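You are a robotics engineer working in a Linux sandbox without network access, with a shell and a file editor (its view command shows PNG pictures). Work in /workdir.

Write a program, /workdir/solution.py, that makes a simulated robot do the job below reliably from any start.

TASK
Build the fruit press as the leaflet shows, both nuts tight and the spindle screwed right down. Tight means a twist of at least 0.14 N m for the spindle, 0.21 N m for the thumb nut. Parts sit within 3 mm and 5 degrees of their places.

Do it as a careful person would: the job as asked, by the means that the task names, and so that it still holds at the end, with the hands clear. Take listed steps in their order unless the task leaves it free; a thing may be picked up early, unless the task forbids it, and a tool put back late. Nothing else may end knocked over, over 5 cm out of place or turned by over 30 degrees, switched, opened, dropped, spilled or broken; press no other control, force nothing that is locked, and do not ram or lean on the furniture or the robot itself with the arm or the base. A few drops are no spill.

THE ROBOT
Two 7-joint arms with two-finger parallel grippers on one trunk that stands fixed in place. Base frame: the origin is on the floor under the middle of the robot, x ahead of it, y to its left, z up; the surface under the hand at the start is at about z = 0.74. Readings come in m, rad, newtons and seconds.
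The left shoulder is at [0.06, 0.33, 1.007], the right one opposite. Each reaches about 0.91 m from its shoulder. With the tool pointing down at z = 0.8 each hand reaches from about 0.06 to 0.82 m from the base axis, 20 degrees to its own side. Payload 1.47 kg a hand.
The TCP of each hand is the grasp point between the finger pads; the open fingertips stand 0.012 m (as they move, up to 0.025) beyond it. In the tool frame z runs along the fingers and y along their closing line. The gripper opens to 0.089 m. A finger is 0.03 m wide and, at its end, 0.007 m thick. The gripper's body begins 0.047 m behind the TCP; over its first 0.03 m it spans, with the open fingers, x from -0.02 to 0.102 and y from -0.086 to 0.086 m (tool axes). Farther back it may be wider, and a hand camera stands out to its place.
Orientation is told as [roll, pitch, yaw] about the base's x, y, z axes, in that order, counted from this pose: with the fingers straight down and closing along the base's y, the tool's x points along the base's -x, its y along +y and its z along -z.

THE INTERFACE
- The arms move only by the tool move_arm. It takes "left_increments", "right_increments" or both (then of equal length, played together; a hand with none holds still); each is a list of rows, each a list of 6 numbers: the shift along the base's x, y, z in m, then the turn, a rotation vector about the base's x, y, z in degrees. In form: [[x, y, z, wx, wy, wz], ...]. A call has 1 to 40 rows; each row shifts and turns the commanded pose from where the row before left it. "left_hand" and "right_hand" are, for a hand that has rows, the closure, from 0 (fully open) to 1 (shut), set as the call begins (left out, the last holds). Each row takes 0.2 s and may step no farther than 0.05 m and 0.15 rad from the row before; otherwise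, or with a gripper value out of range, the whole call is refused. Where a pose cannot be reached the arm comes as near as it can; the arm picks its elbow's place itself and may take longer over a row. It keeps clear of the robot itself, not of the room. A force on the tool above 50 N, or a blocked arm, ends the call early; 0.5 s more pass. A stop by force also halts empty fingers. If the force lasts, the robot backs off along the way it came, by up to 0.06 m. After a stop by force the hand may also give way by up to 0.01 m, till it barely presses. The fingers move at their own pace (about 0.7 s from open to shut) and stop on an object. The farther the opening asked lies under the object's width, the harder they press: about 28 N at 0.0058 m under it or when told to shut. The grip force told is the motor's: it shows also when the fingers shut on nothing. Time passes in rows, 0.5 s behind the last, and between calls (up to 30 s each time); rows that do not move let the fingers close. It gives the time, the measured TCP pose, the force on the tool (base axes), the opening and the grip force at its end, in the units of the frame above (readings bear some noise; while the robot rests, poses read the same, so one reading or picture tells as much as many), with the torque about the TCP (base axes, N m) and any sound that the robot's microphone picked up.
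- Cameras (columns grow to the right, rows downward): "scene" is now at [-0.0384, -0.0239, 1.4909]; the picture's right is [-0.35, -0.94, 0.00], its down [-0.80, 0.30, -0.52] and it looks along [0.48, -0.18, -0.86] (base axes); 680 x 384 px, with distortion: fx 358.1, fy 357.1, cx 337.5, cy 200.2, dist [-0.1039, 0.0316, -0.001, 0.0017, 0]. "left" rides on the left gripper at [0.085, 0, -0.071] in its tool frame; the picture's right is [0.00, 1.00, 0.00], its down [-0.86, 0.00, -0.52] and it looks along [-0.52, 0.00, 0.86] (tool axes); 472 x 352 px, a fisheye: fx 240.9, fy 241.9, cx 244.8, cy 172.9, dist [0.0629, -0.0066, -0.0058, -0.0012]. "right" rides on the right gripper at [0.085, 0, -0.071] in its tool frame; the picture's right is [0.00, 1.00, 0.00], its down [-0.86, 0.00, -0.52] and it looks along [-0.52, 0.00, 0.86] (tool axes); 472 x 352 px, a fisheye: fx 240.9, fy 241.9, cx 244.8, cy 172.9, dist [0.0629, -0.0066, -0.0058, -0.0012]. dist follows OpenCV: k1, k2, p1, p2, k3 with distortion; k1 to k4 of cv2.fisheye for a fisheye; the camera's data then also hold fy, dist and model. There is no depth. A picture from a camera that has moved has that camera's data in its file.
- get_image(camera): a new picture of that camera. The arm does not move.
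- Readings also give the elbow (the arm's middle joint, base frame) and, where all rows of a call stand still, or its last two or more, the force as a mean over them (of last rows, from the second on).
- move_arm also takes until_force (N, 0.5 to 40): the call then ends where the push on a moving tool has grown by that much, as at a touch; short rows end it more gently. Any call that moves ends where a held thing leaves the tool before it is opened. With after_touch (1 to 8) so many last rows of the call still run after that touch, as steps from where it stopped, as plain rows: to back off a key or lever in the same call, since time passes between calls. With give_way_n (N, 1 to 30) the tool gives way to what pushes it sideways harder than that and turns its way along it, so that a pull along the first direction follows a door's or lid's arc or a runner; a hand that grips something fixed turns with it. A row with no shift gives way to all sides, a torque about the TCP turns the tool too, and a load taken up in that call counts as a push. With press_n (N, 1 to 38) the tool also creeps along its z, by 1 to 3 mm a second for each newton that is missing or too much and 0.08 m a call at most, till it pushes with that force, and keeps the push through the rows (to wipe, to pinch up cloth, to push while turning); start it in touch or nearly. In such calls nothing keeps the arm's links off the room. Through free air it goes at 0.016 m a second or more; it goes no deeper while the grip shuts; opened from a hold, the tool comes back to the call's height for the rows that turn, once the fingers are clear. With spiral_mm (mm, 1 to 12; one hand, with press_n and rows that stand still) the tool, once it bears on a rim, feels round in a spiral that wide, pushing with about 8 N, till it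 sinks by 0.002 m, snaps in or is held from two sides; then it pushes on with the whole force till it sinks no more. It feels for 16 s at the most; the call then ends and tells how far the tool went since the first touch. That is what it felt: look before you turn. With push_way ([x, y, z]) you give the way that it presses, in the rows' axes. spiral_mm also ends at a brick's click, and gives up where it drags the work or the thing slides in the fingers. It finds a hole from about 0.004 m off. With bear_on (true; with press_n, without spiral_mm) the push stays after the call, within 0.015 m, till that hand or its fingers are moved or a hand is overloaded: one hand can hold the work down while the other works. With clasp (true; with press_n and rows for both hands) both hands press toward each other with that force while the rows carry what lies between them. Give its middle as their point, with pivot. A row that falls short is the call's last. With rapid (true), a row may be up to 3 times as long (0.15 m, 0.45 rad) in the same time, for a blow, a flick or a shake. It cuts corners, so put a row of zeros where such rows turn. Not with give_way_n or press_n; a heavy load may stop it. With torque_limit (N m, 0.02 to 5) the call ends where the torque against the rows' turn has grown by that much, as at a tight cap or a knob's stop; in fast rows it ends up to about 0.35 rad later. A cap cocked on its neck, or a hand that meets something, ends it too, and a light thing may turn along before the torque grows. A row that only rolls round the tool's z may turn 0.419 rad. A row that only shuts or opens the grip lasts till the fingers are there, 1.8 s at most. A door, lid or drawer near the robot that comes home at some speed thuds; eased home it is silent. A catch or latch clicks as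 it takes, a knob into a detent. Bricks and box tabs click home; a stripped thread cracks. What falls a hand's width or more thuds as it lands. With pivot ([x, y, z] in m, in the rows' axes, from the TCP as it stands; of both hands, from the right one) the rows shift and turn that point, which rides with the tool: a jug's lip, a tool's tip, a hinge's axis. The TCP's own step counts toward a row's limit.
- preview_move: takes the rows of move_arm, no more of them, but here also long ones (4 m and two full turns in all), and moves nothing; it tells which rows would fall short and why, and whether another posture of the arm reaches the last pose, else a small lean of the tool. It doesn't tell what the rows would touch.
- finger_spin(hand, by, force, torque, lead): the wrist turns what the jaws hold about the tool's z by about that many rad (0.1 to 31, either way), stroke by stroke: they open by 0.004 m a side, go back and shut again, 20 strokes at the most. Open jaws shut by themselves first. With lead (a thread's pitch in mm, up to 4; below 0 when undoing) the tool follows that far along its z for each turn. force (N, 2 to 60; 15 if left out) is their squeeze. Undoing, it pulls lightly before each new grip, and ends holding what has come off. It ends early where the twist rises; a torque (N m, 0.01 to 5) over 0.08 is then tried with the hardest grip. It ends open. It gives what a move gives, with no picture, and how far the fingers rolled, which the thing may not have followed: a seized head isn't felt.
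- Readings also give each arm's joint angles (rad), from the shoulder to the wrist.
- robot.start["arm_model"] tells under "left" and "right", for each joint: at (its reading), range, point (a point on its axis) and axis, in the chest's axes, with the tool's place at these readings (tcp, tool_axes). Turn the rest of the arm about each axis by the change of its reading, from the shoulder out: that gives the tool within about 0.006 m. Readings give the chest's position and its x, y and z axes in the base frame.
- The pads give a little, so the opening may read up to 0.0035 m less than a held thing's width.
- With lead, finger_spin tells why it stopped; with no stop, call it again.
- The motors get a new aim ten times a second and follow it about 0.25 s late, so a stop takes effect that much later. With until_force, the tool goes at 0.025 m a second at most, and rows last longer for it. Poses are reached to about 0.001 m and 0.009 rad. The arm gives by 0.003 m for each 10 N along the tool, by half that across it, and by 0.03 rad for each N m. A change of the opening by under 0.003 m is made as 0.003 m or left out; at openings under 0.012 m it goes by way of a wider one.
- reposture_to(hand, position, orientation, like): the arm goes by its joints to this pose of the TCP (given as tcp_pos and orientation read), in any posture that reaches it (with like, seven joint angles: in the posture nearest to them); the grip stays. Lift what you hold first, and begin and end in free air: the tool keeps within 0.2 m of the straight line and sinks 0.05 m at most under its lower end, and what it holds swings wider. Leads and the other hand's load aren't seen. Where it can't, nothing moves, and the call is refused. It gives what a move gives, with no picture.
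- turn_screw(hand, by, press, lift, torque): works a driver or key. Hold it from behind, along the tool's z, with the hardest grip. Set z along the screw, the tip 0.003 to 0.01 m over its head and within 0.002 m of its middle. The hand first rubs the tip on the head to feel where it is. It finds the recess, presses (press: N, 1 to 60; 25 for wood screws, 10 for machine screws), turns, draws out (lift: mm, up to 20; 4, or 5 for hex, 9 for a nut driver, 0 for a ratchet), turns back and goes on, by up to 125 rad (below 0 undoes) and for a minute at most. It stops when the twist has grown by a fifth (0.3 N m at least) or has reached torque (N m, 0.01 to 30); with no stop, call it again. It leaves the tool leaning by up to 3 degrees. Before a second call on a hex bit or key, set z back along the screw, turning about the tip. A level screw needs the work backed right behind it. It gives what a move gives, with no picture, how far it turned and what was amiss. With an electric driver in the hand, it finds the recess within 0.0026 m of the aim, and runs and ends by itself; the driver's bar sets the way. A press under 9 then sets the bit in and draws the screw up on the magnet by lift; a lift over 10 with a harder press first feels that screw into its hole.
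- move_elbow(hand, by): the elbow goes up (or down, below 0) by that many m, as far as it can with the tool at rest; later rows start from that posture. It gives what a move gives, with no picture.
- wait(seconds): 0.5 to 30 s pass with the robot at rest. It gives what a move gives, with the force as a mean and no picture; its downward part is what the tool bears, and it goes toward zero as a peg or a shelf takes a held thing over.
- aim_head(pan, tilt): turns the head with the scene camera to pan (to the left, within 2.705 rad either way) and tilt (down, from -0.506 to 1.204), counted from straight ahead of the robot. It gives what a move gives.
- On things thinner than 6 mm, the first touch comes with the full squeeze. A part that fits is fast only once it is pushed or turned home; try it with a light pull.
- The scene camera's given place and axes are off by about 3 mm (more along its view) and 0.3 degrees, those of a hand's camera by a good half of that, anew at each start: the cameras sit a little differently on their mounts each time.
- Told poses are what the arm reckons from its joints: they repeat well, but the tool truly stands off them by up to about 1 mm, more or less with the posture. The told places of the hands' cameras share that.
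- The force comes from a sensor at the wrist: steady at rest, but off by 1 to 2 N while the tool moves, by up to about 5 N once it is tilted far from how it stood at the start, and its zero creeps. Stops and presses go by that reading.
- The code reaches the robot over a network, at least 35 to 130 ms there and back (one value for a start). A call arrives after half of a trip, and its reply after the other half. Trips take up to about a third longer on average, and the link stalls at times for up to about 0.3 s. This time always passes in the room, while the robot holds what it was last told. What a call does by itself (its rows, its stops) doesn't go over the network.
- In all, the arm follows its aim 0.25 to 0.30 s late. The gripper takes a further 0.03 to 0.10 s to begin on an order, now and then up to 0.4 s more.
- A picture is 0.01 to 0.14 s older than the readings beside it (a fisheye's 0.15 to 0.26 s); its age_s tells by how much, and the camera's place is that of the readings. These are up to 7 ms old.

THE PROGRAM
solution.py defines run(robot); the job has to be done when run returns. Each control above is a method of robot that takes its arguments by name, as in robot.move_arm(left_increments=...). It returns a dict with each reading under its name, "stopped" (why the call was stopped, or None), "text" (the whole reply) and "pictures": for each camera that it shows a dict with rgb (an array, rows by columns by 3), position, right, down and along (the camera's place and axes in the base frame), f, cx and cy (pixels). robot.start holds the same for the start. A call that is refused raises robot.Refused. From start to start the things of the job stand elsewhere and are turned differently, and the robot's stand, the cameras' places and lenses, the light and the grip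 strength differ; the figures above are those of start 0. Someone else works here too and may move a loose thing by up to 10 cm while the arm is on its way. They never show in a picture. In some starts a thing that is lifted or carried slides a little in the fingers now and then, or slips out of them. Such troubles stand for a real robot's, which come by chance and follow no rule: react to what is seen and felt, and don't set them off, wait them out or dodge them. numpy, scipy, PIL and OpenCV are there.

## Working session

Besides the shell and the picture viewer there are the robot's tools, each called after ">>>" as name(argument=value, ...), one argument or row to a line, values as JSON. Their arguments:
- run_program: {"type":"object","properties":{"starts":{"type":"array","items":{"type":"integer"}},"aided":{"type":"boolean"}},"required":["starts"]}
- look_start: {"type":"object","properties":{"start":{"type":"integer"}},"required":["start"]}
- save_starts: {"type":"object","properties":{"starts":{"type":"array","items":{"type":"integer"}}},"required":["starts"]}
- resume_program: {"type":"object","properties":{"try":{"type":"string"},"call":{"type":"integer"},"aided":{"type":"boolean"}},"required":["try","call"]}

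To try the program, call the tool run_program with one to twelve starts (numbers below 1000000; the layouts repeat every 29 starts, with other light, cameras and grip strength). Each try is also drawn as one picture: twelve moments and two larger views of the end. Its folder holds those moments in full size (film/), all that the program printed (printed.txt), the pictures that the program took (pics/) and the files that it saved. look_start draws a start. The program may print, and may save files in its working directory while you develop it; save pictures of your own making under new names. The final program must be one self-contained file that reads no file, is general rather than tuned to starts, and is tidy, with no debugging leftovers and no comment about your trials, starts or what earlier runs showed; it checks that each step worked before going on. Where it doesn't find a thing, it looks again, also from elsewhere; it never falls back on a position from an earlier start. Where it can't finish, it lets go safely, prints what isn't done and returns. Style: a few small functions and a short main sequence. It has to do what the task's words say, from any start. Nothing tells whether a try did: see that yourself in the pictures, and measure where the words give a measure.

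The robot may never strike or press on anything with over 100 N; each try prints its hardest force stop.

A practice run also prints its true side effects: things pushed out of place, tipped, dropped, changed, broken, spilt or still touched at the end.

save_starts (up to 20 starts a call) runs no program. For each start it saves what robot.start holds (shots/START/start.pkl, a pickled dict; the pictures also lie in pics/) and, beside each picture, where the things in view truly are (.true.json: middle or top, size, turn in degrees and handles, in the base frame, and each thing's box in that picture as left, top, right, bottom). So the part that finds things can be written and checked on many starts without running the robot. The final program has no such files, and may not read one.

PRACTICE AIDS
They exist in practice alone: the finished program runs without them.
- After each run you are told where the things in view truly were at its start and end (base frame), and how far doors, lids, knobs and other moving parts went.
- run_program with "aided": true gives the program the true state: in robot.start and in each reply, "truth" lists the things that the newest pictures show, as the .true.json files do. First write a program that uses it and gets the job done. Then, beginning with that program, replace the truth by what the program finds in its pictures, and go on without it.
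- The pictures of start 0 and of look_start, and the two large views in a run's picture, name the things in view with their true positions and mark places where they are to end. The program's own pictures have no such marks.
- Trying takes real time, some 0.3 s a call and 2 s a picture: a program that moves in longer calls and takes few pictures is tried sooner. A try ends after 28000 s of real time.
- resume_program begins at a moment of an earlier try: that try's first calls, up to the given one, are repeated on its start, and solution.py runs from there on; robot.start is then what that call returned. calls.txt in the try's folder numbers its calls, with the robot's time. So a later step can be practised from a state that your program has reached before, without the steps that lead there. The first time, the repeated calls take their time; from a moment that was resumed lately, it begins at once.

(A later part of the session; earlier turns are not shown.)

>>> run_program(
  starts=[3,4,7,8,21,22,23,24,25,26,27,28],
  aided=true,
)

```text
start 3: the program ran to its end; ended at 1581 s after 771 calls; force stops 0; side effects: none; picture: runs/026_start3/film.png
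truly, at the start (base frame, m): stave middle [0.58, 0.183, 0.801], turned -105.0 degrees; stave middle [0.64, 0.132, 0.801], turned -105.0 degrees; stave middle [0.553, 0.085, 0.801], turned -105.0 degrees; stave middle [0.623, 0.066, 0.801], turned -105.0 degrees; stave middle [0.658, 0.197, 0.801], turned -105.0 degrees; stave middle [0.562, 0.118, 0.801], turned -105.0 degrees; stave middle [0.614, 0.033, 0.801], turned -105.0 degrees; stave middle [0.544, 0.052, 0.801], turned -105.0 degrees; stave middle [0.649, 0.165, 0.801], turned -105.0 degrees; stave middle [0.589, 0.216, 0.801], turned -105.0 degrees; stave middle [0.632, 0.099, 0.801], turned -105.0 degrees; stave middle [0.571, 0.151, 0.801], turned -105.0 degrees; black hoop middle [0.393, 0.116, 0.749], turned -75.0 degrees; red top hoop middle [0.609, -0.37, 0.75], turned 133.0 degrees; pressing plate middle [0.385, -0.529, 0.761], turned 82.0 degrees; pressing block middle [0.66, -0.64, 0.806], turned 135.0 degrees
truly, at the end (base frame, m): stave middle [0.542, -0.218, 0.829], turned -150.0 degrees; stave middle [0.468, -0.197, 0.829], turned 120.0 degrees; stave middle [0.562, -0.142, 0.829], turned 119.0 degrees; stave middle [0.57, -0.17, 0.829], turned -90.0 degrees; stave middle [0.488, -0.122, 0.829], turned 30.0 degrees; stave middle [0.543, -0.122, 0.829], turned 150.0 degrees; stave middle [0.515, -0.116, 0.829], turned -1.0 degrees; stave middle [0.515, -0.225, 0.829], turned 0.0 degrees; stave middle [0.467, -0.142, 0.829], turned 60.0 degrees; stave middle [0.46, -0.17, 0.829], turned 90.0 degrees; stave middle [0.488, -0.217, 0.829], turned -30.0 degrees; stave middle [0.563, -0.197, 0.829], turned -120.0 degrees; black hoop middle [0.515, -0.169, 0.799], turned 180.0 degrees;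 red top hoop middle [0.516, -0.171, 0.877], turned -179.0 degrees; pressing plate middle [0.516, -0.17, 0.795], turned 126.0 degrees; pressing block middle [0.516, -0.169, 0.854], turned -180.0 degrees

start 4: the program ran to its end; ended at 1380 s after 700 calls; force stops 0; side effects: none; picture: runs/026_start4/film.png
truly, at the start (base frame, m): stave middle [0.501, 0.054, 0.801], turned -96.0 degrees; stave middle [0.569, 0.013, 0.801], turned -96.0 degrees; stave middle [0.49, -0.047, 0.801], turned -96.0 degrees; stave middle [0.562, -0.055, 0.801], turned -96.0 degrees; stave middle [0.576, 0.08, 0.801], turned -96.0 degrees; stave middle [0.494, -0.013, 0.801], turned -96.0 degrees; stave middle [0.558, -0.089, 0.801], turned -96.0 degrees; stave middle [0.487, -0.081, 0.801], turned -96.0 degrees; stave middle [0.573, 0.047, 0.801], turned -96.0 degrees; stave middle [0.505, 0.088, 0.801], turned -96.0 degrees; stave middle [0.565, -0.021, 0.801], turned -96.0 degrees; stave middle [0.498, 0.021, 0.801], turned -96.0 degrees; black hoop middle [0.315, 0.037, 0.749], turned -66.0 degrees; red top hoop middle [0.486, -0.498, 0.75], turned -96.0 degrees; pressing plate middle [0.243, -0.799, 0.761], turned -30.0 degrees; pressing block middle [0.371, -0.646, 0.806], turned 156.0 degrees
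truly, at the end (base frame, m): stave middle [0.463, -0.242, 0.829], turned 122.0 degrees; stave middle [0.442, -0.223, 0.829], turned 149.0 degrees; stave middle [0.367, -0.297, 0.829], turned 120.0 degrees; stave middle [0.388, -0.222, 0.829], turned -150.0 degrees; stave middle [0.415, -0.217, 0.829], turned 0.0 degrees; stave middle [0.36, -0.27, 0.829], turned 90.0 degrees; stave middle [0.463, -0.297, 0.829], turned -120.0 degrees; stave middle [0.388, -0.317, 0.829], turned 150.0 degrees; stave middle [0.47, -0.27, 0.829], turned -89.0 degrees; stave middle [0.415, -0.325, 0.829], turned 0.0 degrees; stave middle [0.442, -0.317, 0.829], turned -150.0 degrees; stave middle [0.367, -0.242, 0.829], turned 59.0 degrees; black hoop middle [0.414, -0.271, 0.799], turned 0.0 degrees; red top hoop middle [0.414, -0.27, 0.877], turned 0.0 degrees; pressing block middle [0.415, -0.271, 0.854], turned -144.0 degrees; crossbar middle [0.416, -0.27, 0.932], turned -90.0 degrees

start 7: the program ran to its end; ended at 1575 s after 748 calls; force stops 0; side effects: none; picture: runs/026_start7/film.png
truly, at the start (base frame, m): stave middle [0.437, 0.208, 0.801], turned -97.0 degrees; stave middle [0.504, 0.165, 0.801], turned -97.0 degrees; stave middle [0.424, 0.107, 0.801], turned -97.0 degrees; stave middle [0.495, 0.098, 0.801], turned -97.0 degrees; stave middle [0.513, 0.233, 0.801], turned -97.0 degrees; stave middle [0.428, 0.141, 0.801], turned -97.0 degrees; stave middle [0.491, 0.064, 0.801], turned -97.0 degrees; stave middle [0.42, 0.073, 0.801], turned -97.0 degrees; stave middle [0.508, 0.199, 0.801], turned -97.0 degrees; stave middle [0.441, 0.242, 0.801], turned -97.0 degrees; stave middle [0.5, 0.132, 0.801], turned -97.0 degrees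; stave middle [0.433, 0.174, 0.801], turned -97.0 degrees; black hoop middle [0.285, 0.143, 0.749], turned 95.0 degrees; red top hoop middle [0.571, -0.358, 0.75], turned -12.0 degrees; pressing plate middle [0.503, -0.588, 0.761], turned -102.0 degrees; pressing block middle [0.213, -0.575, 0.806], turned 177.0 degrees
truly, at the end (base frame, m): stave middle [0.47, -0.12, 0.829], turned -91.0 degrees; stave middle [0.443, -0.072, 0.829], turned -30.0 degrees; stave middle [0.367, -0.147, 0.829], turned 120.0 degrees; stave middle [0.388, -0.072, 0.829], turned 31.0 degrees; stave middle [0.415, -0.065, 0.829], turned -180.0 degrees; stave middle [0.36, -0.12, 0.829], turned 90.0 degrees; stave middle [0.367, -0.093, 0.829], turned -120.0 degrees; stave middle [0.388, -0.167, 0.829], turned 150.0 degrees; stave middle [0.463, -0.092, 0.829], turned -60.0 degrees; stave middle [0.415, -0.175, 0.829], turned -180.0 degrees; stave middle [0.463, -0.147, 0.829], turned 60.0 degrees; stave middle [0.443, -0.167, 0.829], turned 31.0 degrees; black hoop middle [0.415, -0.12, 0.799], turned -180.0 degrees; red top hoop middle [0.415, -0.12, 0.876], turned 0.0 degrees; pressing plate middle [0.416, -0.12, 0.795], turned -42.0 degrees; pressing block middle [0.416, -0.121, 0.854], turned -93.0 degrees

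start 8: the simulator could not run this start; take another

start 21: the program ran to its end; ended at 1508 s after 744 calls; force stops 0; side effects: none; picture: runs/026_start21/film.png
truly, at the start (base frame, m): stave middle [0.462, 0.115, 0.801], turned -77.0 degrees; stave middle [0.539, 0.098, 0.801], turned -77.0 degrees; stave middle [0.484, 0.015, 0.801], turned -77.0 degrees; stave middle [0.554, 0.031, 0.801], turned -77.0 degrees; stave middle [0.524, 0.164, 0.801], turned -77.0 degrees; stave middle [0.477, 0.048, 0.801], turned -77.0 degrees; stave middle [0.562, -0.002, 0.801], turned -77.0 degrees; stave middle [0.492, -0.018, 0.801], turned -77.0 degrees; stave middle [0.532, 0.131, 0.801], turned -77.0 degrees; stave middle [0.454, 0.148, 0.801], turned -77.0 degrees; stave middle [0.547, 0.065, 0.801], turned -77.0 degrees; stave middle [0.469, 0.082, 0.801], turned -77.0 degrees; black hoop middle [0.334, 0.176, 0.749], turned -84.0 degrees; red top hoop middle [0.507, -0.384, 0.75], turned 144.0 degrees; pressing plate middle [0.248, -0.601, 0.761], turned -18.0 degrees; pressing block middle [0.523, -0.19, 0.806], turned -97.0 degrees
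truly, at the end (base frame, m): stave middle [0.388, -0.072, 0.829], turned 31.0 degrees; stave middle [0.443, -0.072, 0.829], turned 150.0 degrees; stave middle [0.388, -0.167, 0.829], turned 150.0 degrees; stave middle [0.462, -0.092, 0.829], turned -60.0 degrees; stave middle [0.415, -0.065, 0.829], turned 0.0 degrees; stave middle [0.368, -0.148, 0.829], turned 120.0 degrees; stave middle [0.415, -0.175, 0.829], turned 0.0 degrees; stave middle [0.36, -0.12, 0.829], turned -90.0 degrees; stave middle [0.47, -0.12, 0.829], turned -90.0 degrees; stave middle [0.443, -0.168, 0.829], turned -150.0 degrees; stave middle [0.463, -0.147, 0.829], turned -120.0 degrees; stave middle [0.367, -0.093, 0.829], turned 59.0 degrees; black hoop middle [0.416, -0.12, 0.799], turned -180.0 degrees; red top hoop middle [0.416, -0.119, 0.877], turned -179.0 degrees; pressing block middle [0.416, -0.12, 0.854], turned -82.0 degrees; crossbar middle [0.415, -0.12, 0.932], turned -90.0 degrees

start 22: the program ran to its end; ended at 1471 s after 741 calls; force stops 0; side effects: none; picture: runs/026_start22/film.png
truly, at the start (base frame, m): stave middle [0.63, 0.152, 0.801], turned -100.0 degrees; stave middle [0.695, 0.107, 0.801], turned -100.0 degrees; stave middle [0.613, 0.052, 0.801], turned -100.0 degrees; stave middle [0.684, 0.04, 0.801], turned -100.0 degrees; stave middle [0.707, 0.174, 0.801], turned -100.0 degrees; stave middle [0.619, 0.085, 0.801], turned -100.0 degrees; stave middle [0.678, 0.006, 0.801], turned -100.0 degrees; stave middle [0.607, 0.018, 0.801], turned -100.0 degrees; stave middle [0.701, 0.14, 0.801], turned -100.0 degrees; stave middle [0.636, 0.186, 0.801], turned -100.0 degrees; stave middle [0.69, 0.073, 0.801], turned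 -100.0 degrees; stave middle [0.624, 0.119, 0.801], turned -100.0 degrees; black hoop middle [0.436, 0.061, 0.749], turned -85.0 degrees; red top hoop middle [0.665, -0.463, 0.75], turned -83.0 degrees; pressing plate middle [0.536, -0.72, 0.761], turned -148.0 degrees; pressing block middle [0.649, -0.692, 0.806], turned 175.0 degrees
truly, at the end (base frame, m): stave middle [0.518, -0.192, 0.829], turned -120.0 degrees; stave middle [0.48, -0.13, 0.746], turned -29.0 degrees; stave middle [0.62, -0.22, 0.829], turned -89.0 degrees; stave middle [0.613, -0.193, 0.829], turned -60.0 degrees; stave middle [0.517, -0.247, 0.829], turned 120.0 degrees; stave middle [0.593, -0.172, 0.829], turned 150.0 degrees; stave middle [0.565, -0.165, 0.829], turned 0.0 degrees; stave middle [0.565, -0.275, 0.829], turned 0.0 degrees; stave middle [0.593, -0.267, 0.829], turned -149.0 degrees; stave middle [0.537, -0.172, 0.829], turned 30.0 degrees; stave middle [0.51, -0.22, 0.829], turned -90.0 degrees; stave middle [0.613, -0.247, 0.829], turned -120.0 degrees; black hoop middle [0.435, 0.061, 0.749], turned -85.0 degrees; red top hoop middle [0.665, -0.463, 0.75], turned -83.0 degrees; pressing plate middle [0.566, -0.22, 0.795], turned -90.0 degrees; pressing block middle [0.566, -0.219, 0.854], turned -140.0 degrees

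start 23: the program ran to its end; ended at 1573 s after 769 calls; force stops 0; side effects: none; picture: runs/026_start23/film.png
truly, at the start (base frame, m): stave middle [0.515, 0.013, 0.801], turned -88.0 degrees; stave middle [0.588, -0.019, 0.801], turned -88.0 degrees; stave middle [0.519, -0.089, 0.801], turned -88.0 degrees; stave middle [0.591, -0.087, 0.801], turned -88.0 degrees; stave middle [0.585, 0.049, 0.801], turned -88.0 degrees; stave middle [0.517, -0.055, 0.801], turned -88.0 degrees; stave middle [0.592, -0.121, 0.801], turned -88.0 degrees; stave middle [0.52, -0.123, 0.801], turned -88.0 degrees; stave middle [0.587, 0.015, 0.801], turned -88.0 degrees; stave middle [0.513, 0.046, 0.801], turned -88.0 degrees; stave middle [0.589, -0.053, 0.801], turned -88.0 degrees; stave middle [0.516, -0.021, 0.801], turned -88.0 degrees; black hoop middle [0.323, 0.081, 0.749], turned 89.0 degrees; red top hoop middle [0.461, -0.457, 0.75], turned 168.0 degrees; pressing plate middle [0.508, -0.662, 0.761], turned -11.0 degrees; pressing block middle [0.661, -0.493, 0.806], turned -127.0 degrees
truly, at the end (base frame, m): stave middle [0.388, -0.172, 0.829], turned 30.0 degrees; stave middle [0.443, -0.172, 0.829], turned 149.0 degrees; stave middle [0.367, -0.247, 0.829], turned 121.0 degrees; stave middle [0.462, -0.192, 0.829], turned 119.0 degrees; stave middle [0.415, -0.165, 0.829], turned 0.0 degrees; stave middle [0.36, -0.22, 0.829], turned 90.0 degrees; stave middle [0.415, -0.274, 0.829], turned 0.0 degrees; stave middle [0.387, -0.267, 0.829], turned 149.0 degrees; stave middle [0.47, -0.219, 0.829], turned -90.0 degrees; stave middle [0.443, -0.267, 0.829], turned -149.0 degrees; stave middle [0.463, -0.247, 0.829], turned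 -120.0 degrees; stave middle [0.367, -0.192, 0.829], turned 60.0 degrees; black hoop middle [0.415, -0.219, 0.799], turned 0.0 degrees; red top hoop middle [0.415, -0.219, 0.877], turned 180.0 degrees; pressing plate middle [0.415, -0.219, 0.795], turned 33.0 degrees; pressing block middle [0.416, -0.219, 0.854], turned -97.0 degrees

start 24: the simulator could not run this start; take another

start 25: the program ran to its end; ended at 854 s after 426 calls; force stops 0; side effects: none; picture: runs/026_start25/film.png
truly, at the start (base frame, m): stave middle [0.472, 0.124, 0.801], turned -73.0 degrees; stave middle [0.551, 0.113, 0.801], turned -73.0 degrees; stave middle [0.502, 0.027, 0.801], turned -73.0 degrees; stave middle [0.571, 0.048, 0.801], turned -73.0 degrees; stave middle [0.531, 0.178, 0.801], turned -73.0 degrees; stave middle [0.492, 0.059, 0.801], turned -73.0 degrees; stave middle [0.581, 0.015, 0.801], turned -73.0 degrees; stave middle [0.512, -0.006, 0.801], turned -73.0 degrees; stave middle [0.541, 0.145, 0.801], turned -73.0 degrees; stave middle [0.462, 0.157, 0.801], turned -73.0 degrees; stave middle [0.561, 0.08, 0.801], turned -73.0 degrees; stave middle [0.482, 0.092, 0.801], turned -73.0 degrees; black hoop middle [0.326, 0.166, 0.749], turned -77.0 degrees; red top hoop middle [0.461, -0.357, 0.75], turned 42.0 degrees; pressing plate middle [0.434, -0.623, 0.761], turned -165.0 degrees; pressing block middle [0.626, -0.557, 0.806], turned -52.0 degrees
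truly, at the end (base frame, m): stave middle [0.387, -0.122, 0.829], turned 31.0 degrees; stave middle [0.443, -0.122, 0.829], turned 150.0 degrees; stave middle [0.367, -0.198, 0.829], turned -60.0 degrees; stave middle [0.462, -0.143, 0.829], turned 120.0 degrees; stave middle [0.415, -0.115, 0.829], turned 0.0 degrees; stave middle [0.437, 0.073, 0.751], turned -154.0 degrees; stave middle [0.415, -0.225, 0.829], turned 0.0 degrees; stave middle [0.36, -0.17, 0.829], turned -90.0 degrees; stave middle [0.47, -0.17, 0.829], turned -90.0 degrees; stave middle [0.442, -0.217, 0.829], turned -150.0 degrees; stave middle [0.463, -0.197, 0.829], turned -119.0 degrees; stave middle [0.367, -0.142, 0.829], turned 61.0 degrees; black hoop middle [0.326, 0.166, 0.749], turned -77.0 degrees; red top hoop middle [0.461, -0.357, 0.75], turned 42.0 degrees; pressing plate middle [0.415, -0.169, 0.795], turned -85.0 degrees; pressing block middle [0.415, -0.169, 0.854], turned -5.0 degrees

start 26: the program ran to its end; ended at 2404 s after 1106 calls; force stops 0; side effects: tq spindle on the floor; picture: runs/026_start26/film.png
truly, at the start (base frame, m): stave middle [0.533, 0.025, 0.801], turned -88.0 degrees; stave middle [0.606, -0.006, 0.801], turned -88.0 degrees; stave middle [0.536, -0.077, 0.801], turned -88.0 degrees; stave middle [0.608, -0.074, 0.801], turned -88.0 degrees; stave middle [0.604, 0.062, 0.801], turned -88.0 degrees; stave middle [0.535, -0.043, 0.801], turned -88.0 degrees; stave middle [0.609, -0.108, 0.801], turned -88.0 degrees; stave middle [0.537, -0.111, 0.801], turned -88.0 degrees; stave middle [0.605, 0.028, 0.801], turned -88.0 degrees; stave middle [0.532, 0.059, 0.801], turned -88.0 degrees; stave middle [0.607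, -0.04, 0.801], turned -88.0 degrees; stave middle [0.534, -0.009, 0.801], turned -88.0 degrees; black hoop middle [0.379, 0.001, 0.749], turned -75.0 degrees; red top hoop middle [0.503, -0.49, 0.75], turned 112.0 degrees; pressing plate middle [0.501, -0.721, 0.761], turned 120.0 degrees; pressing block middle [0.66, -0.527, 0.806], turned -175.0 degrees
truly, at the end (base frame, m): stave middle [0.438, -0.222, 0.829], turned 31.0 degrees; stave middle [0.493, -0.222, 0.829], turned 150.0 degrees; stave middle [0.417, -0.297, 0.829], turned 120.0 degrees; stave middle [0.513, -0.242, 0.829], turned 120.0 degrees; stave middle [0.466, -0.215, 0.829], turned 0.0 degrees; stave middle [0.41, -0.27, 0.829], turned 90.0 degrees; stave middle [0.465, -0.325, 0.829], turned 0.0 degrees; stave middle [0.438, -0.317, 0.829], turned 150.0 degrees; stave middle [0.52, -0.27, 0.829], turned -91.0 degrees; stave middle [0.493, -0.317, 0.829], turned -148.0 degrees; stave middle [0.513, -0.298, 0.829], turned -121.0 degrees; stave middle [0.417, -0.242, 0.829], turned 60.0 degrees; black hoop middle [0.465, -0.269, 0.799], turned 180.0 degrees; red top hoop middle [0.466, -0.269, 0.877], turned -180.0 degrees; pressing plate middle [0.466, -0.27, 0.795], turned -180.0 degrees; pressing block middle [0.466, -0.27, 0.854], turned -145.0 degrees

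start 27: the program ran to its end; ended at 1204 s after 552 calls; force stops 0; side effects: none; picture: runs/026_start27/film.png
truly, at the start (base frame, m): stave middle [0.484, 0.008, 0.801], turned -92.0 degrees; stave middle [0.555, -0.029, 0.801], turned -92.0 degrees; stave middle [0.48, -0.094, 0.801], turned -92.0 degrees; stave middle [0.552, -0.097, 0.801], turned -92.0 degrees; stave middle [0.558, 0.039, 0.801], turned -92.0 degrees; stave middle [0.481, -0.06, 0.801], turned -92.0 degrees; stave middle [0.55, -0.131, 0.801], turned -92.0 degrees; stave middle [0.479, -0.128, 0.801], turned -92.0 degrees; stave middle [0.556, 0.005, 0.801], turned -92.0 degrees; stave middle [0.486, 0.042, 0.801], turned -92.0 degrees; stave middle [0.553, -0.063, 0.801], turned -92.0 degrees; stave middle [0.483, -0.026, 0.801], turned -92.0 degrees; black hoop middle [0.324, -0.01, 0.749], turned -77.0 degrees; red top hoop middle [0.53, -0.528, 0.75], turned -23.0 degrees; pressing plate middle [0.26, -0.794, 0.761], turned 50.0 degrees; pressing block middle [0.361, -0.689, 0.806], turned -174.0 degrees
truly, at the end (base frame, m): stave middle [0.463, -0.242, 0.829], turned 120.0 degrees; stave middle [0.442, -0.222, 0.829], turned 150.0 degrees; stave middle [0.368, -0.242, 0.829], turned -120.0 degrees; stave middle [0.47, -0.269, 0.829], turned -90.0 degrees; stave middle [0.367, -0.298, 0.829], turned 120.0 degrees; stave middle [0.36, -0.27, 0.829], turned -90.0 degrees; stave middle [0.415, -0.325, 0.829], turned 0.0 degrees; stave middle [0.388, -0.222, 0.829], turned -150.0 degrees; stave middle [0.435, -0.689, 0.746], turned 0.0 degrees; stave middle [0.415, -0.215, 0.829], turned 0.0 degrees; stave middle [0.463, -0.297, 0.829], turned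 -119.0 degrees; stave middle [0.443, -0.317, 0.829], turned -150.0 degrees; black hoop middle [0.324, -0.01, 0.749], turned -77.0 degrees; red top hoop middle [0.53, -0.528, 0.75], turned -23.0 degrees; pressing plate middle [0.416, -0.27, 0.795], turned 125.0 degrees; pressing block middle [0.416, -0.27, 0.854], turned -113.0 degrees

start 28: the program ran to its end; ended at 1717 s after 887 calls; force stops 0; side effects: none; picture: runs/026_start28/film.png
truly, at the start (base frame, m): stave middle [0.478, 0.099, 0.801], turned -98.0 degrees; stave middle [0.544, 0.056, 0.801], turned -98.0 degrees; stave middle [0.463, -0.001, 0.801], turned -98.0 degrees; stave middle [0.534, -0.012, 0.801], turned -98.0 degrees; stave middle [0.554, 0.123, 0.801], turned -98.0 degrees; stave middle [0.468, 0.032, 0.801], turned -98.0 degrees; stave middle [0.53, -0.045, 0.801], turned -98.0 degrees; stave middle [0.458, -0.035, 0.801], turned -98.0 degrees; stave middle [0.549, 0.089, 0.801], turned -98.0 degrees; stave middle [0.483, 0.133, 0.801], turned -98.0 degrees; stave middle [0.539, 0.022, 0.801], turned -98.0 degrees; stave middle [0.473, 0.066, 0.801], turned -98.0 degrees; black hoop middle [0.333, 0.069, 0.749], turned -99.0 degrees; red top hoop middle [0.521, -0.446, 0.75], turned 83.0 degrees; pressing plate middle [0.346, -0.648, 0.761], turned 32.0 degrees; pressing block middle [0.471, -0.657, 0.806], turned 91.0 degrees
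truly, at the end (base frame, m): stave middle [0.463, -0.193, 0.829], turned 119.0 degrees; stave middle [0.443, -0.172, 0.829], turned 150.0 degrees; stave middle [0.368, -0.248, 0.829], turned 120.0 degrees; stave middle [0.388, -0.173, 0.829], turned -150.0 degrees; stave middle [0.415, -0.165, 0.829], turned 0.0 degrees; stave middle [0.36, -0.22, 0.829], turned 90.0 degrees; stave middle [0.463, -0.247, 0.829], turned -120.0 degrees; stave middle [0.387, -0.268, 0.829], turned 148.0 degrees; stave middle [0.47, -0.22, 0.829], turned -90.0 degrees; stave middle [0.415, -0.275, 0.829], turned 0.0 degrees; stave middle [0.443, -0.268, 0.829], turned -150.0 degrees; stave middle [0.368, -0.193, 0.829], turned 60.0 degrees; black hoop middle [0.416, -0.22, 0.799], turned -180.0 degrees; red top hoop middle [0.416, -0.22, 0.877], turned -179.0 degrees; pressing plate middle [0.415, -0.22, 0.795], turned 92.0 degrees; pressing block middle [0.415, -0.221, 0.854], turned 151.0 degrees
```

```bash
cd /workdir; python dev/slip.py '026*' | cut -c1-300; python dev/sm.py '026_start3' 026_start4 026_start7 026_start8 026_start21 026_start23 026_start24 026_start28 | cut -c1-170 | head -120
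```

```text
026_start21 20 47#1 pla17 slide z-3 r0 m0.73; 253#9 sta99 slide z-3 r2 m0.67; 383#14 sta99 slide z-3 r1 m0.74; 629#20 spi8 slide z-4 r4 m0.71; 645#20 spi8 slide z0 r4 m0.84
026_start22 20 42#1 pla17 slide z-10 r1 m0.56; 103#3 sta99 slide z-4 r1 m0.75; 128#4 sta98 slide z-3 r1 m0.82; 183#6 sta87 slide z-7 r0 m0.73; 321#10 sta99 OUT +1 calls dz74 dxy0; 373#12 sta98 slide z-3 r1 m0.73; 437#14 sta99 slide z-4 r0 m0.67; 462#14 sta99 OUT +40 calls dz88 dxy354; 493#15 sta92 s
026_start23 21 44#1 pla17 slide z-3 r1 m0.73; 234#8 sta99 slide z-3 r1 m0.79; 288#10 sta99 slide z-3 r1 m0.80; 316#11 sta99 slide z-3 r1 m0.85
026_start24 14 42#1 pla17 slide z-3 r1 m0.73; 71#2 blo100 slide z-5 r0 m0.77; 128#4 sta99 slide z-3 r1 m0.63; 162#5 sta87 OUT +1 calls dz203 dxy31; 185#6 sta87 slide z-4 r1 m0.83
026_start25 14 44#1 pla17 slide z-3 r0 m0.66; 138#4 sta99 slide z-3 r1 m0.80; 215#7 sta99 slide z-4 r1 m0.82; 270#9 sta99 slide z-5 r2 m0.70; 372#13 sta99 OUT +1 calls dz96 dxy1
026_start26 27 42#1 pla17 slide z-4 r1 m0.65; 122#4 sta99 slide z-3 r0 m0.79; 250#9 sta99 slide z-4 r1 m0.70; 303#11 sta99 slide z-3 r1 m0.75; 328#12 sta99 slide z-4 r0 m0.83; 413#15 hoo2 slide z-6 r3 m0.69; 470#17 cro3 slide z-4 r0 m0.91; 641#20 spi58 slide z3 r4 m0.58; 772#25 spi58 slide z0 r1 m0.
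026_start27 19 99#3 sta99 OUT +1 calls dz91 dxy1; 281#10 sta99 slide z-3 r1 m0.74; 303#11 sta99 OUT +1 calls dz106 dxy1; 376#13 sta99 slide z-3 r1 m0.86; 404#14 sta98 slide z-4 r1 m0.75; 438#15 sta80 slide z3 r1 m0.62; 486#17 sta99 OUT +1 calls dz112 dxy1; 526#19 sta80 OUT +1 calls dz227 dxy16
026_start28 26 45#1 pla17 slide z-3 r1 m0.69; 206#7 sta99 slide z-4 r1 m0.78; 234#8 sta99 slide z-3 r0 m0.73; 286#10 sta99 slide z-3 r1 m0.80; 401#14 sta99 slide z-3 r1 m0.78; 652#21 spi58 slide z-0 r2 m0.33; 658#21 spi58 slide z-0 r1 m0.33; 664#21 spi58 slide z-0 r1 m0.34; 670#21 spi58 slide z-0 r1
026_start3 21 224#7 sta99 slide z-3 r1 m0.79; 302#10 sta99 slide z-3 r1 m0.74; 400#13 sta99 slide z-3 r1 m0.75; 428#14 sta98 slide z-3 r1 m0.70
026_start4 20 
026_start7 21 47#1 pla17 slide z-3 r1 m0.74
026_start8 13 43#1 pla17 slide z-3 r1 m0.69; 218#7 sta99 slide z-4 r0 m0.83
== 026_start3 21 plans; last:  769 1576s sits spindle 0.76 [0.09 0.32 0.65] [0.81 -0.56 -16.13]
     30 78s PLAN plate base [0. 0. 34.] r x0 z17 lean0 c0.0 tw1/-4 st0.31
     32 86s hover plate 0.58 [0.17 -0.84 0.] [0. 0. 0.]
     43 100s in hand plate 0.63 foot [-1.27 -0.65 -2.03] [0.19 0.66 0.08]
     46 105s anchor 0.75 [-0.16 -0.11 0.15] [0. 0. 0.04]
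     51 112s touch [0.62 -0.18 12.39] [-0.2 -0.3 0.] 23.60
     57 117s in hand plate 0.68 foot [0.31 0.15 -0.78] [0.36 -0.51 0.05]
     60 121s anchor 0.74 [0.16 0.56 -0.12] [0. 0. 0.13]
     67 131s touch [0.15 0.71 -1.11] [-0.9 -0.8 3.2] 23.60
     70 133s sits plate 0.66 [1.97 0.79 4.43] [-0.53 -0.17 0.31]
     74 141s found block 1.45+0.94 [660.85 -639.87 805.] t0 0.48+0.34 [667.01 -677.29 778.08] t77
  ok: blo sta sta sta sta sta sta sta>r sta staL staL staL staL staL hoo hoo cro nut nut spi
== 026_start4 20 plans; last:  698 1376s sits spindle 0.77 [-0.15 0.16 1.03] [-0.32 -0.94 8.81]
  ok: pla blo sta sta sta sta sta sta sta sta sta sta sta sta hoo hoo cro nut nut spi
== 026_start7 21 plans; last:  746 1571s sits spindle 0.70 [-0.43 -0.38 0.69] [-0.61 -0.79 8.64]
  ok: pla blo sta
     116 208s PLAN stave base [47.63 27.5 34.] r x3 z98 lean-15 c2.5 tw36/93 st0.57
     118 216s hover rack 0.44 [0.07 -1.06 0.] [0. 0. -0.4]
    stave: it is not where it was
     120 219s found rack 0.77+0.56 [465.81 154.23 748.5] t0 0.63+0.43 [461.64 120.65 748.5] t0
     126 231s found rack 0.67+0.60 [465.83 153.81 748.5] t0 0.50+0.44 [461.6 120.12 748.5] t0
     128 240s found stave 1.17+0.62 [507.65 200.46 795.] t0 1.17+0.60 [507.24 201.21 799.75] t1
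     134 270s found stave 1.10+0.68 [508.02 199.92 799.81] t0 1.04+0.52 [507.21 200.59 795.] t0
  ok: staL staL staL staL staL staL staL staL staL staL staL hoo hoo cro nut nut spi
== 026_start8 13 plans; last: stave: there is no way to grip it
  ok: pla blo sta sta sta
     171 298s PLAN stave base [-0. -55. 34.] r x-0 z87 lean15 c2.1 tw-43/74 st0.58
     173 305s hover rack 0.65 [0.51 -0.37 0.] [0. 0. 0.07]
     185 321s in hand stave 0.72 foot [-2.83 -1.39 -1.56] [0.16 0.96 0.5]
     188 325s anchor 0.71 [-0.14 0.38 0.2] [0. 0. 0.1]
     195 335s touch [-0.14 -0.14 -0.84] [-1.4 -0.1 2.6] 21.90
     198 337s sits stave 0.00 [0. 0. -0.] [0. 0. 0.]
     206 352s sits stave 0.70 [0.94 1.71 0.8] [0.63 -0.25 0.18]
  ok: sta sta sta sta staL staL
     376 606s PLAN stave base [-47.63 -27.5 34.] l x3 z98 lean-15 c2.5 tw-89/-8 st0.52
     378 612s hover rack 0.65 [0.97 -0.72 0.] [0. 0. 0.28]
     391 630s in hand stave 0.77 foot [0.33 0.41 -1.42] [0.35 -0.61 0.36]
     394 635s anchor 0.69 [0.01 -0.01 0.16] [0. 0. -0.02]
     400 644s touch [-0.89 -0.2 -0.31] [-0.1 0.9 3.7] 11.90
     403 646s sits stave 0.82 [0.38 0.75 0.21] [0.17 -0.05 -0.19]
    stave: there is no way to grip it
== 026_start21 20 plans; last:  742 1502s sits spindle 0.70 [-0.62 -0.04 -0.29] [-0.43 -0.73 10.15]
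  ok: pla blo sta sta sta sta sta sta sta sta sta sta sta
     368 573s PLAN stave base [-27.5 -47.63 34.] r x0 z99 lean0 c1.7 tw63/-56 st0.49
     370 581s hover rack 0.63 [0.34 -0.21 0.] [0. 0. -0.01]
     383 598s in hand stave 0.74 foot [0.15 1.84 -2.98] [0.63 -0.23 0.04]
     386 602s anchor 0.63 [0.13 -0.04 0.39] [0. 0. 0.05]
     391 609s touch [-0.02 0.69 11.59] [0.1 0. 0.1] 12.00
     397 614s in hand stave 0.79 foot [0.02 -0.29 -0.64] [-0.13 -0.23 -0.03]
     400 618s anchor 0.62 [0.17 -0.02 0.68] [0. 0. 0.04]
     406 627s touch [-0.49 -0.08 -2.73] [0.1 -0.6 1.2] 12.00
     409 629s sits stave 0.78 [-0.11 -0.34 0.78] [0. 0.25 1.25]
     411 633s found black hoop 1.01+0.60 [335.86 177.23 750.] t0 0.31+0.28 [355.27 176.98 750.] t0
  ok: hoo hoo cro nut nut
     612 1211s PLAN spindle base [0. 0. 198.] r x-0 z8 lean-55 c2.5 tw48/77 st0.28
     616 1224s hover spindle 0.70 [-0.07 -0.69 0.87] [0.26 0.78 0.24]
     629 1242s in hand spindle 0.71 foot [1.21 -0.97 -3.89] [-0. 0.32 3.95]
     632 1245s anchor 0.60 [-0.62 -0.52 -0.09] [0. 0. -0.04]
     638 1265s felt [-0.82 -0. -1.5] [1.1 1.3 -0.6]  it sank and bears again, or is held from two sides
     639 1267s pulled 0.32 [0.8 0.6 -2.2] None
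     645 1271s in hand spindle 0.84 foot [-0.09 -1.8 0.2] [-3.3 0.5 3.74]
     648 1275s anchor 0.56 [-0.94 -1.12 0.19] [0. 0. -0.06]
     654 1299s felt [0.21 0.53 -1.93] [1.1 -0.6 7.3] None  
     655 1301s pulled 7.80 [3.7 -0.1 -1.5]  the force on the tool changed by as much as was asked
     658 1303s sits spindle 0.83 [-1.3 0.38 -1.03] [-0.95 0.79 0.4]
== 026_start23 21 plans; last:  767 1569s sits spindle 0.81 [0.63 0.25 -0.9] [0.79 -0.93 -16.81]
  ok: pla blo sta sta sta sta sta sta sta sta sta sta sta sta hoo
     436 698s PLAN red hoop base [0. 0. 126.] r x-28 z9 lean0 c0.0 tw28/4 st0.32
     438 704s hover red hoop 0.60 [-0.49 -0.34 0.] [0. 0. 0.21]
    red hoop: the grip has failed
     447 716s found red hoop 1.30+0.76 [541.33 -470.98 750.] t0 0.36+0.16 [523.72 -473.37 750.] t0
     453 726s found red hoop 1.25+0.71 [541.34 -470.76 750.] t0 0.37+0.21 [554.64 -481.29 750.] t0
  ok: hoo cro nut nut
     638 1292s PLAN spindle base [0. 0. 198.] r x0 z47 lean0 c0.0 tw-48/2 st0.16
     640 1301s hover spindle 0.74 [-0.26 0.1 -0.] [0. -0. -0.13]
     653 1318s in hand spindle 0.77 foot [3.3 0.25 -0.07] [-0.57 -0.93 -0.33]
     656 1322s anchor 0.78 [0.52 0.03 -0.41] [0. 0. 0.04]
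     662 1336s felt [-3.08 -2.08 1.04] [-0.2 -0.3 0.6]  it sank and bears again, or is held from two sides
     663 1338s pulled 0.46 [0.2 -0.6 -0.9] None
     669 1342s in hand spindle 0.75 foot [0.99 1.05 0.62] [1.02 -1.19 -0.06]
     672 1346s anchor 0.78 [0.37 -0.15 -0.49] [0. 0. 0.03]
     677 1357s felt [-1.52 0.23 0.27] [-1.3 -1. 1.]  it sank and bears again, or is held from two sides
     678 1358s pulled 7.80 [0. -0.4 -0.9]  the force on the tool changed by as much as was asked
     681 1361s sits spindle 0.79 [-0.42 0.74 -0.21] [0.52 -0.98 -0.19]
== 026_start24 14 plans; last: stave: there is no way to grip it
  ok: pla blo sta
     114 206s PLAN stave base [47.63 27.5 34.] r x-4 z99 lean0 c1.7 tw77/-89 st0.62
     118 218s hover rack 0.66 [0.65 1.25 0.] [0. 0. -0.03]
     128 233s in hand stave 0.63 foot [-0.51 -1.86 -2.69] [-1. -1.42 -0.43]
     131 237s anchor 0.77 [0.12 0.03 0.53] [0. 0. -0.07]
     136 244s touch [0.34 0.28 13.67] [-0.2 0.2 0.2] 11.90
     142 249s in hand stave 0.65 foot [-1.89 -0.07 -1.09] [0.12 0.52 0.12]
     145 253s anchor 0.75 [0.17 -0.02 0.21] [0. 0. -0.06]
     150 260s touch [0.76 0.49 -2.61] [-0.4 0.2 -0.1] 11.90
     153 262s sits stave 0.75 [-0.04 0.41 0.15] [-0.27 0.05 0.46]
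     153 262s PLAN stave base [0. 55. 34.] r x0 z87 lean0 c2.0 tw-26/56 st0.60
     155 268s hover rack 0.67 [0.39 -0.95 0.] [0. 0. -0.07]
    stave: stopped in row 11 (right hand): the held thing left the tool
     164 280s found stave 1.10+0.70 [489.98 168.74 799.81] t0 1.11+0.66 [489.62 167.98 811.16] t0
     170 310s found stave 1.08+0.66 [489.25 168.37 814.21] t0 0.79+0.65 [489.33 168.43 814.17] t0
  ok: sta sta sta sta sta sta
     327 553s PLAN stave base [-47.63 27.5 34.] r x-4 z99 lean0 c1.7 tw76/26 st0.55
     329 560s hover rack 0.67 [-0.03 -0.43 0.] [0. 0. -0.03]
     342 576s in hand stave 0.75 foot [-0.7 -0.26 -0.24] [-1. -0.67 2.05]
     345 580s anchor 0.63 [-0.31 -0.07 -0.1] [0. 0. 0.17]
     350 586s touch [0.6 -0.54 13.59] [0.4 0.1 0.] 11.90
     356 591s in hand stave 0.81 foot [-0.08 0.09 -0.39] [-0.23 -0.15 -1.6]
     359 595s anchor 0.61 [-0.09 -0.22 0.61] [0. 0. 0.11]
     366 604s touch [0.88 0.17 -0.5] [-1. -0.5 4.4] 11.90
     369 607s sits stave 0.74 [1.77 -0.65 0.99] [-0.63 -1.05 -0.36]
  ok: staL
     410 670s PLAN stave base [-47.63 -27.5 34.] l x4 z99 lean0 c1.7 tw-49/-7 st0.48
     412 675s hover rack 0.67 [0.4 0.31 0.] [0. 0. 0.08]
     425 690s in hand stave 0.79 foot [-0.53 -0.09 -1.55] [-0.04 -0.38 -0.21]
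     428 695s anchor 0.60 [0.23 0.29 -0.13] [0. 0. -0.09]
     435 704s touch [0.15 -0.1 -1.31] [0.2 0.3 2.7] 11.90
     438 707s sits stave 0.76 [-0.1 0.04 -0.85] [-0.02 -0.14 0.14]
    stave: there is no way to grip it
== 026_start28 26 plans; last:  885 1713s sits spindle 0.80 [0.31 -0.67 0.63] [-0.74 -0.82 10.]
  ok: pla blo sta sta sta sta sta sta sta
```

```bash
cd /workdir; ls -l --time-style=full-iso runs/026_start8/{log.txt,trace.txt} runs/026_start24/{log.txt,trace.txt} | cut -c24-; ls runs/026_start8; tail -1 runs/026_start8/trace.txt | cut -c1-200; grep PLAN runs/026_start8/log.txt | cut -c1-120; grep PLAN runs/026_start24/log.txt | cut -c1-120; cat runs/026_start8/printed.txt | tail -5
```

```text
t  10284 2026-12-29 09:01:55.177416168 +0000 runs/026_start24/log.txt
t 105105 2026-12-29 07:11:09.397173270 +0000 runs/026_start24/trace.txt
t   9303 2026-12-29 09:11:42.721437642 +0000 runs/026_start8/log.txt
t  95856 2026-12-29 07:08:07.513166622 +0000 runs/026_start8/trace.txt
fits.pkl
log.txt
pics
printed.txt
solution.py
state_block.pkl
state_plate.pkl
state_survey.pkl
trace.txt
v
403 646.4 get_image {'camera': 'left'} -> None ONone FNone MNone wNone qNone  [('taken', '')]
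  30    79s PLAN plate base [ 0.  0. 34.] r x0 z17 lean0 c0.0 tw6/-4 st0.53
  58   123s PLAN block base [ 0.  0. 48.] r x0 z100 lean0 c0.0 tw1/-4 st0.39
  93   180s PLAN stave base [55.  0. 34.] r x0 z99 lean0 c1.7 tw47/73 st0.60
 121   223s PLAN stave base [47.63 27.5  34.  ] r x-4 z99 lean0 c1.7 tw43/-81 st0.55
 147   264s PLAN stave base [ 0. 55. 34.] r x0 z87 lean0 c2.0 tw-40/65 st0.58
 171   298s PLAN stave base [ -0. -55.  34.] r x-0 z87 lean15 c2.1 tw-43/74 st0.58
 206   352s PLAN stave base [27.5  47.63 34.  ] r x0 z99 lean0 c1.7 tw39/-53 st0.60
 231   388s PLAN stave base [ 47.63 -27.5   34.  ] r x-4 z99 lean0 c1.7 tw46/46 st0.62
 256   424s PLAN stave base [ 27.5  -47.63  34.  ] r x0 z99 lean0 c1.7 tw41/17 st0.58
 281   457s PLAN stave base [-27.5   47.63  34.  ] r x-4 z99 lean0 c1.7 tw38/4 st0.63
 304   491s PLAN stave base [-47.63  27.5   34.  ] l x4 z99 lean0 c1.7 tw94/-70 st0.59
 348   563s PLAN stave base [-55.   0.  34.] l x4 z99 lean0 c1.7 tw97/-38 st0.60
 376   606s PLAN stave base [-47.63 -27.5   34.  ] l x3 z98 lean-15 c2.5 tw-89/-8 st0.52
  30    76s PLAN plate base [ 0.  0. 34.] r x0 z17 lean0 c0.0 tw-3/2 st0.50
  56   116s PLAN block base [ 0.  0. 48.] r x0 z100 lean0 c0.0 tw1/2 st0.32
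  86   161s PLAN stave base [55.  0. 34.] r x0 z99 lean0 c1.7 tw67/65 st0.59
 114   206s PLAN stave base [47.63 27.5  34.  ] r x-4 z99 lean0 c1.7 tw77/-89 st0.62
 153   262s PLAN stave base [ 0. 55. 34.] r x0 z87 lean0 c2.0 tw-26/56 st0.60
 170   310s PLAN stave base [ 0. 55. 34.] r x0 z87 lean-15 c2.1 tw-11/61 st0.55
 197   371s PLAN stave base [ -0. -55.  34.] r x0 z87 lean0 c2.0 tw-25/68 st0.59
 222   405s PLAN stave base [27.5  47.63 34.  ] r x0 z99 lean0 c1.7 tw70/-61 st0.58
 248   441s PLAN stave base [ 47.63 -27.5   34.  ] r x-4 z99 lean0 c1.7 tw75/38 st0.63
 273   479s PLAN stave base [ 27.5  -47.63  34.  ] r x0 z99 lean0 c1.7 tw73/9 st0.56
 301   516s PLAN stave base [-27.5   47.63  34.  ] r x-4 z99 lean0 c1.7 tw79/-5 st0.55
 327   553s PLAN stave base [-47.63  27.5   34.  ] r x-4 z99 lean0 c1.7 tw76/26 st0.55
 369   607s PLAN stave base [-55.   0.  34.] l x4 z99 lean0 c1.7 tw-47/-38 st0.50
 410   670s PLAN stave base [-47.63 -27.5   34.  ] l x4 z99 lean0 c1.7 tw-49/-7 st0.48
```

```bash
cd /workdir; cat dev/lg.sh; sh dev/lg.sh 026_start22 "^ *41[0-9] .*PLAN" 70 150
```

```text
#!/bin/sh
# lg.sh run from-pattern [max]
sed -n "/$2/,/Traceback/p" /workdir/runs/$1/log.txt | sed -E "s/ +/ /g; s/\['right_moment[^]]*\]',//; s/stopped in row . \((right|left) hand\)://; s/; the commanded pose is now the measured one//g; s/'stopped: .*//; s/\[ /[/g; s/ \]/]/g" | cut -c1-${4:-150} | head -${3:-60}; tail -2 /workdir/runs/$1/log.txt | cut -c1-150
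 417 701s PLAN stave base [-47.63 27.5 34.] l x4 z99 lean0 c1.7 tw99/-71 st0.61
 419 707s hover rack 0.65 [-1.12 -0.75 0.] [0. 0. -0.07]
 422 711s gripped 0.32 11.90 [-0.4 -1.3 0.3]
 429 723s in hand stave 0.64 foot [-1.39 0.24 -0.42] [0.13 -0.09 -0.28] TRUE [1.4 0.05 -0.17] tilt 0/0.1
 437 732s in hand stave 0.67 foot [-0.89 0.29 -3.82] [0.17 0.5 0.14] TRUE [2.25 0.05 -0.47] tilt 1/0.9
 445 743s in hand stave 0.69 foot [0.54 -0.2 -1.12] [-0.07 -0.65 -0.11] TRUE [3.01 0.09 -0.01] tilt 0/0.5
 453 752s in hand stave 0.68 foot [-0.56 -0.03 -0.77] [-0.11 -0.15 0.23] TRUE [2.92 0.11 0.93] tilt 1/0.4
 461 762s in hand stave 0.75 foot [0.07 0.11 -1.09] [-0.02 -0.27 0.18] TRUE [3.49 -0.1 1.78] tilt 1/0.2
stave:  the held thing left the tool
 472 783s lies at stave 0.38 [2.54 -1.95 -5.12] [-0.35 -0.99 -0.31]
 474 789s found stave 1.09+0.80 [481.61 -128.52 744.63] t93 1.09+0.78 [481.88 -130.65 755.92] t90
 480 820s found stave 1.11+0.72 [482.11 -129.05 744.] t90 0.71+0.71 [482.18 -128.92 744.18] t89
 480 820s PLAN stave base [-47.63 27.5 34.] r x-5 z92 lean-15 c1.6 tw44/48 st0.62
 482 850s hover rack 0.61 [2.09 0.03 0.] [0. 0. 0.25]
 486 856s gripped 0.79 11.90 [-0.4 -0.2 0.4]
 493 865s in hand stave 0.86 foot [-1. 0.77 -3.42] [0.32 -0.01 0.48] TRUE [-0.82 1.36 2.32] tilt 0/0.0
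 496 869s anchor 0.62 [0.25 0.24 0.01] [0. 0. -0.05]
 501 876s mouth [-0.43 0.43 -8.08] [-0.06 0.09 0.21] [-0.2 0. -0.2]
 503 879s touch [-0.43 0.43 -0.58] [-0.7 -0.7 3.6] 11.90
 506 881s sits stave 0.74 [1.54 -0.51 0.61] [-0.47 -0.76 0.11]
 506 881s PLAN stave base [-55. 0. 34.] r x-5 z92 lean-15 c1.6 tw52/82 st0.63
 508 886s hover rack 0.55 [-0.66 -0.37 0.] [0. 0. -0.29]
 513 892s gripped 0.50 11.90 [-0.2 0.2 0.2]
 520 902s in hand stave 0.85 foot [-0.45 0.02 -2.9] [0.35 0.24 0.33] TRUE [-1.08 1.38 2.21] tilt 1/0.5
 523 906s anchor 0.63 [0.11 0.32 0.07] [0. 0. -0.12]
 528 913s mouth [-0.43 0.73 -7.97] [-0.46 0.08 -0.31] [-0.1 0.1 -0.2]
 530 916s touch [0.27 0.63 -0.27] [-1.7 -0.3 4.6] 11.90
 533 919s sits stave 0.68 [0. -0.03 1.46] [-0.31 0.02 0.08]
 533 919s PLAN stave rack [-85. 36. 6.] r x-0 z80 lean-55 c6.5 tw-40/-73 st0.63
 539 932s hover stave 0.50 [-6.94 -0.49 2.23] [0.23 3.66 0.82]
 544 938s gripped 8.06 0.00 [0.2 0.2 1.3]
stave: the grip has failed
 552 952s lies at stave 0.28 [0.13 -0.57 3.48] [0.41 0.84 0.56]
 554 957s found stave 1.13+0.70 [549.65 36.15 765.51] t89 0.96+0.66 [549.07 36.15 761.41] t79
 560 988s found stave 1.13+0.70 [549.77 36.05 763.24] t91 0.89+0.71 [549.81 36.06 762.99] t88
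 560 988s PLAN stave rack [-85. 36. 6.] r x-0 z80 lean-45 c6.0 tw100/-64 st0.41
 566 1029s hover stave 0.71 [0.2 -0.31 0.22] [-0.92 0.15 0.02]
 571 1035s gripped 0.44 22.10 [-0.2 -0.2 0.7]
 578 1048s in hand stave 0.66 foot [-0.39 6.13 -1.33] [3.4 -0.03 1.36] TRUE [-1.59 -5.07 2.53] tilt 1/3.3
 581 1053s anchor 0.66 [0.52 0.54 -1.85] [0. 0. 0.02]
 586 1059s mouth [0.05 0.41 1.67] [-0.07 0.02 -0.2] [-0.1 -0.5 1.]
 586 1059s touch [0.05 0.41 12.67] [-0.1 -0.5 1.] 22.10
 592 1064s in hand stave 0.74 foot [-0.29 0.36 -0.43] [0.06 -0.55 0.81] TRUE [-0.51 -5.16 3.67] tilt 4/0.5
 595 1069s anchor 0.69 [0.71 1.06 -2.01] [0. 0. -0.]
 597 1072s mouth [0.01 0.41 1.37] [-0.09 0.06 0.29] [0.2 -0.3 0.9]
 597 1072s touch [0.01 0.41 12.37] [0.2 -0.3 0.9] 22.10
 603 1078s in hand stave 0.75 foot [0.17 0.27 -0.37] [0.15 -0.15 -0.6] TRUE [-0.38 -5.57 3.78] tilt 5/0.1
 606 1082s anchor 0.69 [0.84 0.98 -2.2] [0. 0. 0.03]
 611 1088s mouth [0.61 -0.21 1.23] [-0.04 -0.23 -0.11] [-0.1 -0.4 0.5]
 611 1088s touch [0.61 -0.21 12.23] [-0.1 -0.4 0.5] 22.10
 617 1094s in hand stave 0.80 foot [0.25 -0.02 -0.55] [-0.03 -0.12 -0.54] TRUE [0.47 -5.17 4.76] tilt 5/0.3
 620 1100s anchor 0.69 [0.57 0.97 -2.61] [0. 0. 0.04]
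 625 1106s mouth [-0.07 0.16 1.21] [-0.18 0.11 0.06] [0.5 -0.4 0.9]
 625 1106s touch [-0.07 0.16 12.21] [0.5 -0.4 0.9] 22.10
 631 1111s in hand stave 0.80 foot [0.21 0.33 0.17] [-0.01 -0.15 -0.42] TRUE [0.15 -5.62 3.9] tilt 5/0.4
 634 1116s anchor 0.70 [0.83 0.33 -2.39] [0. 0. 0.03]
 639 1122s mouth [0.33 -0.28 0.97] [0.43 -0.23 0.09] [0.2 -0.1 0.7]
 639 1122s touch [0.33 -0.28 11.97] [0.2 -0.1 0.7] 22.10
 645 1128s in hand stave 0.81 foot [0.16 -0.24 0.18] [-0. -0.02 -0.2] TRUE [0.05 -5.59 3.61] tilt 5/0.2
 648 1132s anchor 0.71 [0.78 0.7 -2.01] [0. 0. 0.02]
 653 1138s mouth [-0.09 -0.06 0.96] [0.14 -0. -0.08] [-0.1 -0.5 0.4]
 653 1138s touch [-0.09 -0.06 11.96] [-0.1 -0.5 0.4] 22.10
stave: it does not go in
 660 1165s found stave 1.08+0.71 [467.53 88.87 761.27] t89 0.95+0.75 [467.43 89.22 754.97] t87
 666 1193s found stave 0.95+0.66 [466.73 88.24 756.32] t76 0.92+0.69 [466.71 88.29 756.22] t76
 666 1193s PLAN stave rack [-85. 36. 6.] l x-0 z87 lean15 c2.1 tw-123/19 st0.55
 674 1234s hover stave 0.73 [-0.86 0.34 1.8] [-0.42 -0.09 -0.1]
 677 1238s gripped 0.68 22.10 [-0.4 -1.4 0.9]
 684 1250s in hand stave 0.81 foot [0.02 1.37 -2.18] [0.03 -0.34 -0.37] TRUE [0.95 -0.47 -0.15] tilt 1/0.5
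stave: stopped in row 11 (left hand): the held thing left the tool
stave: there is no way to grip it
Stopped at the step 'staves': there is no way to grip it. Not done: staves, black hoop, red hoop, crossbar, first thumb nut, second thumb nut, spindle
```

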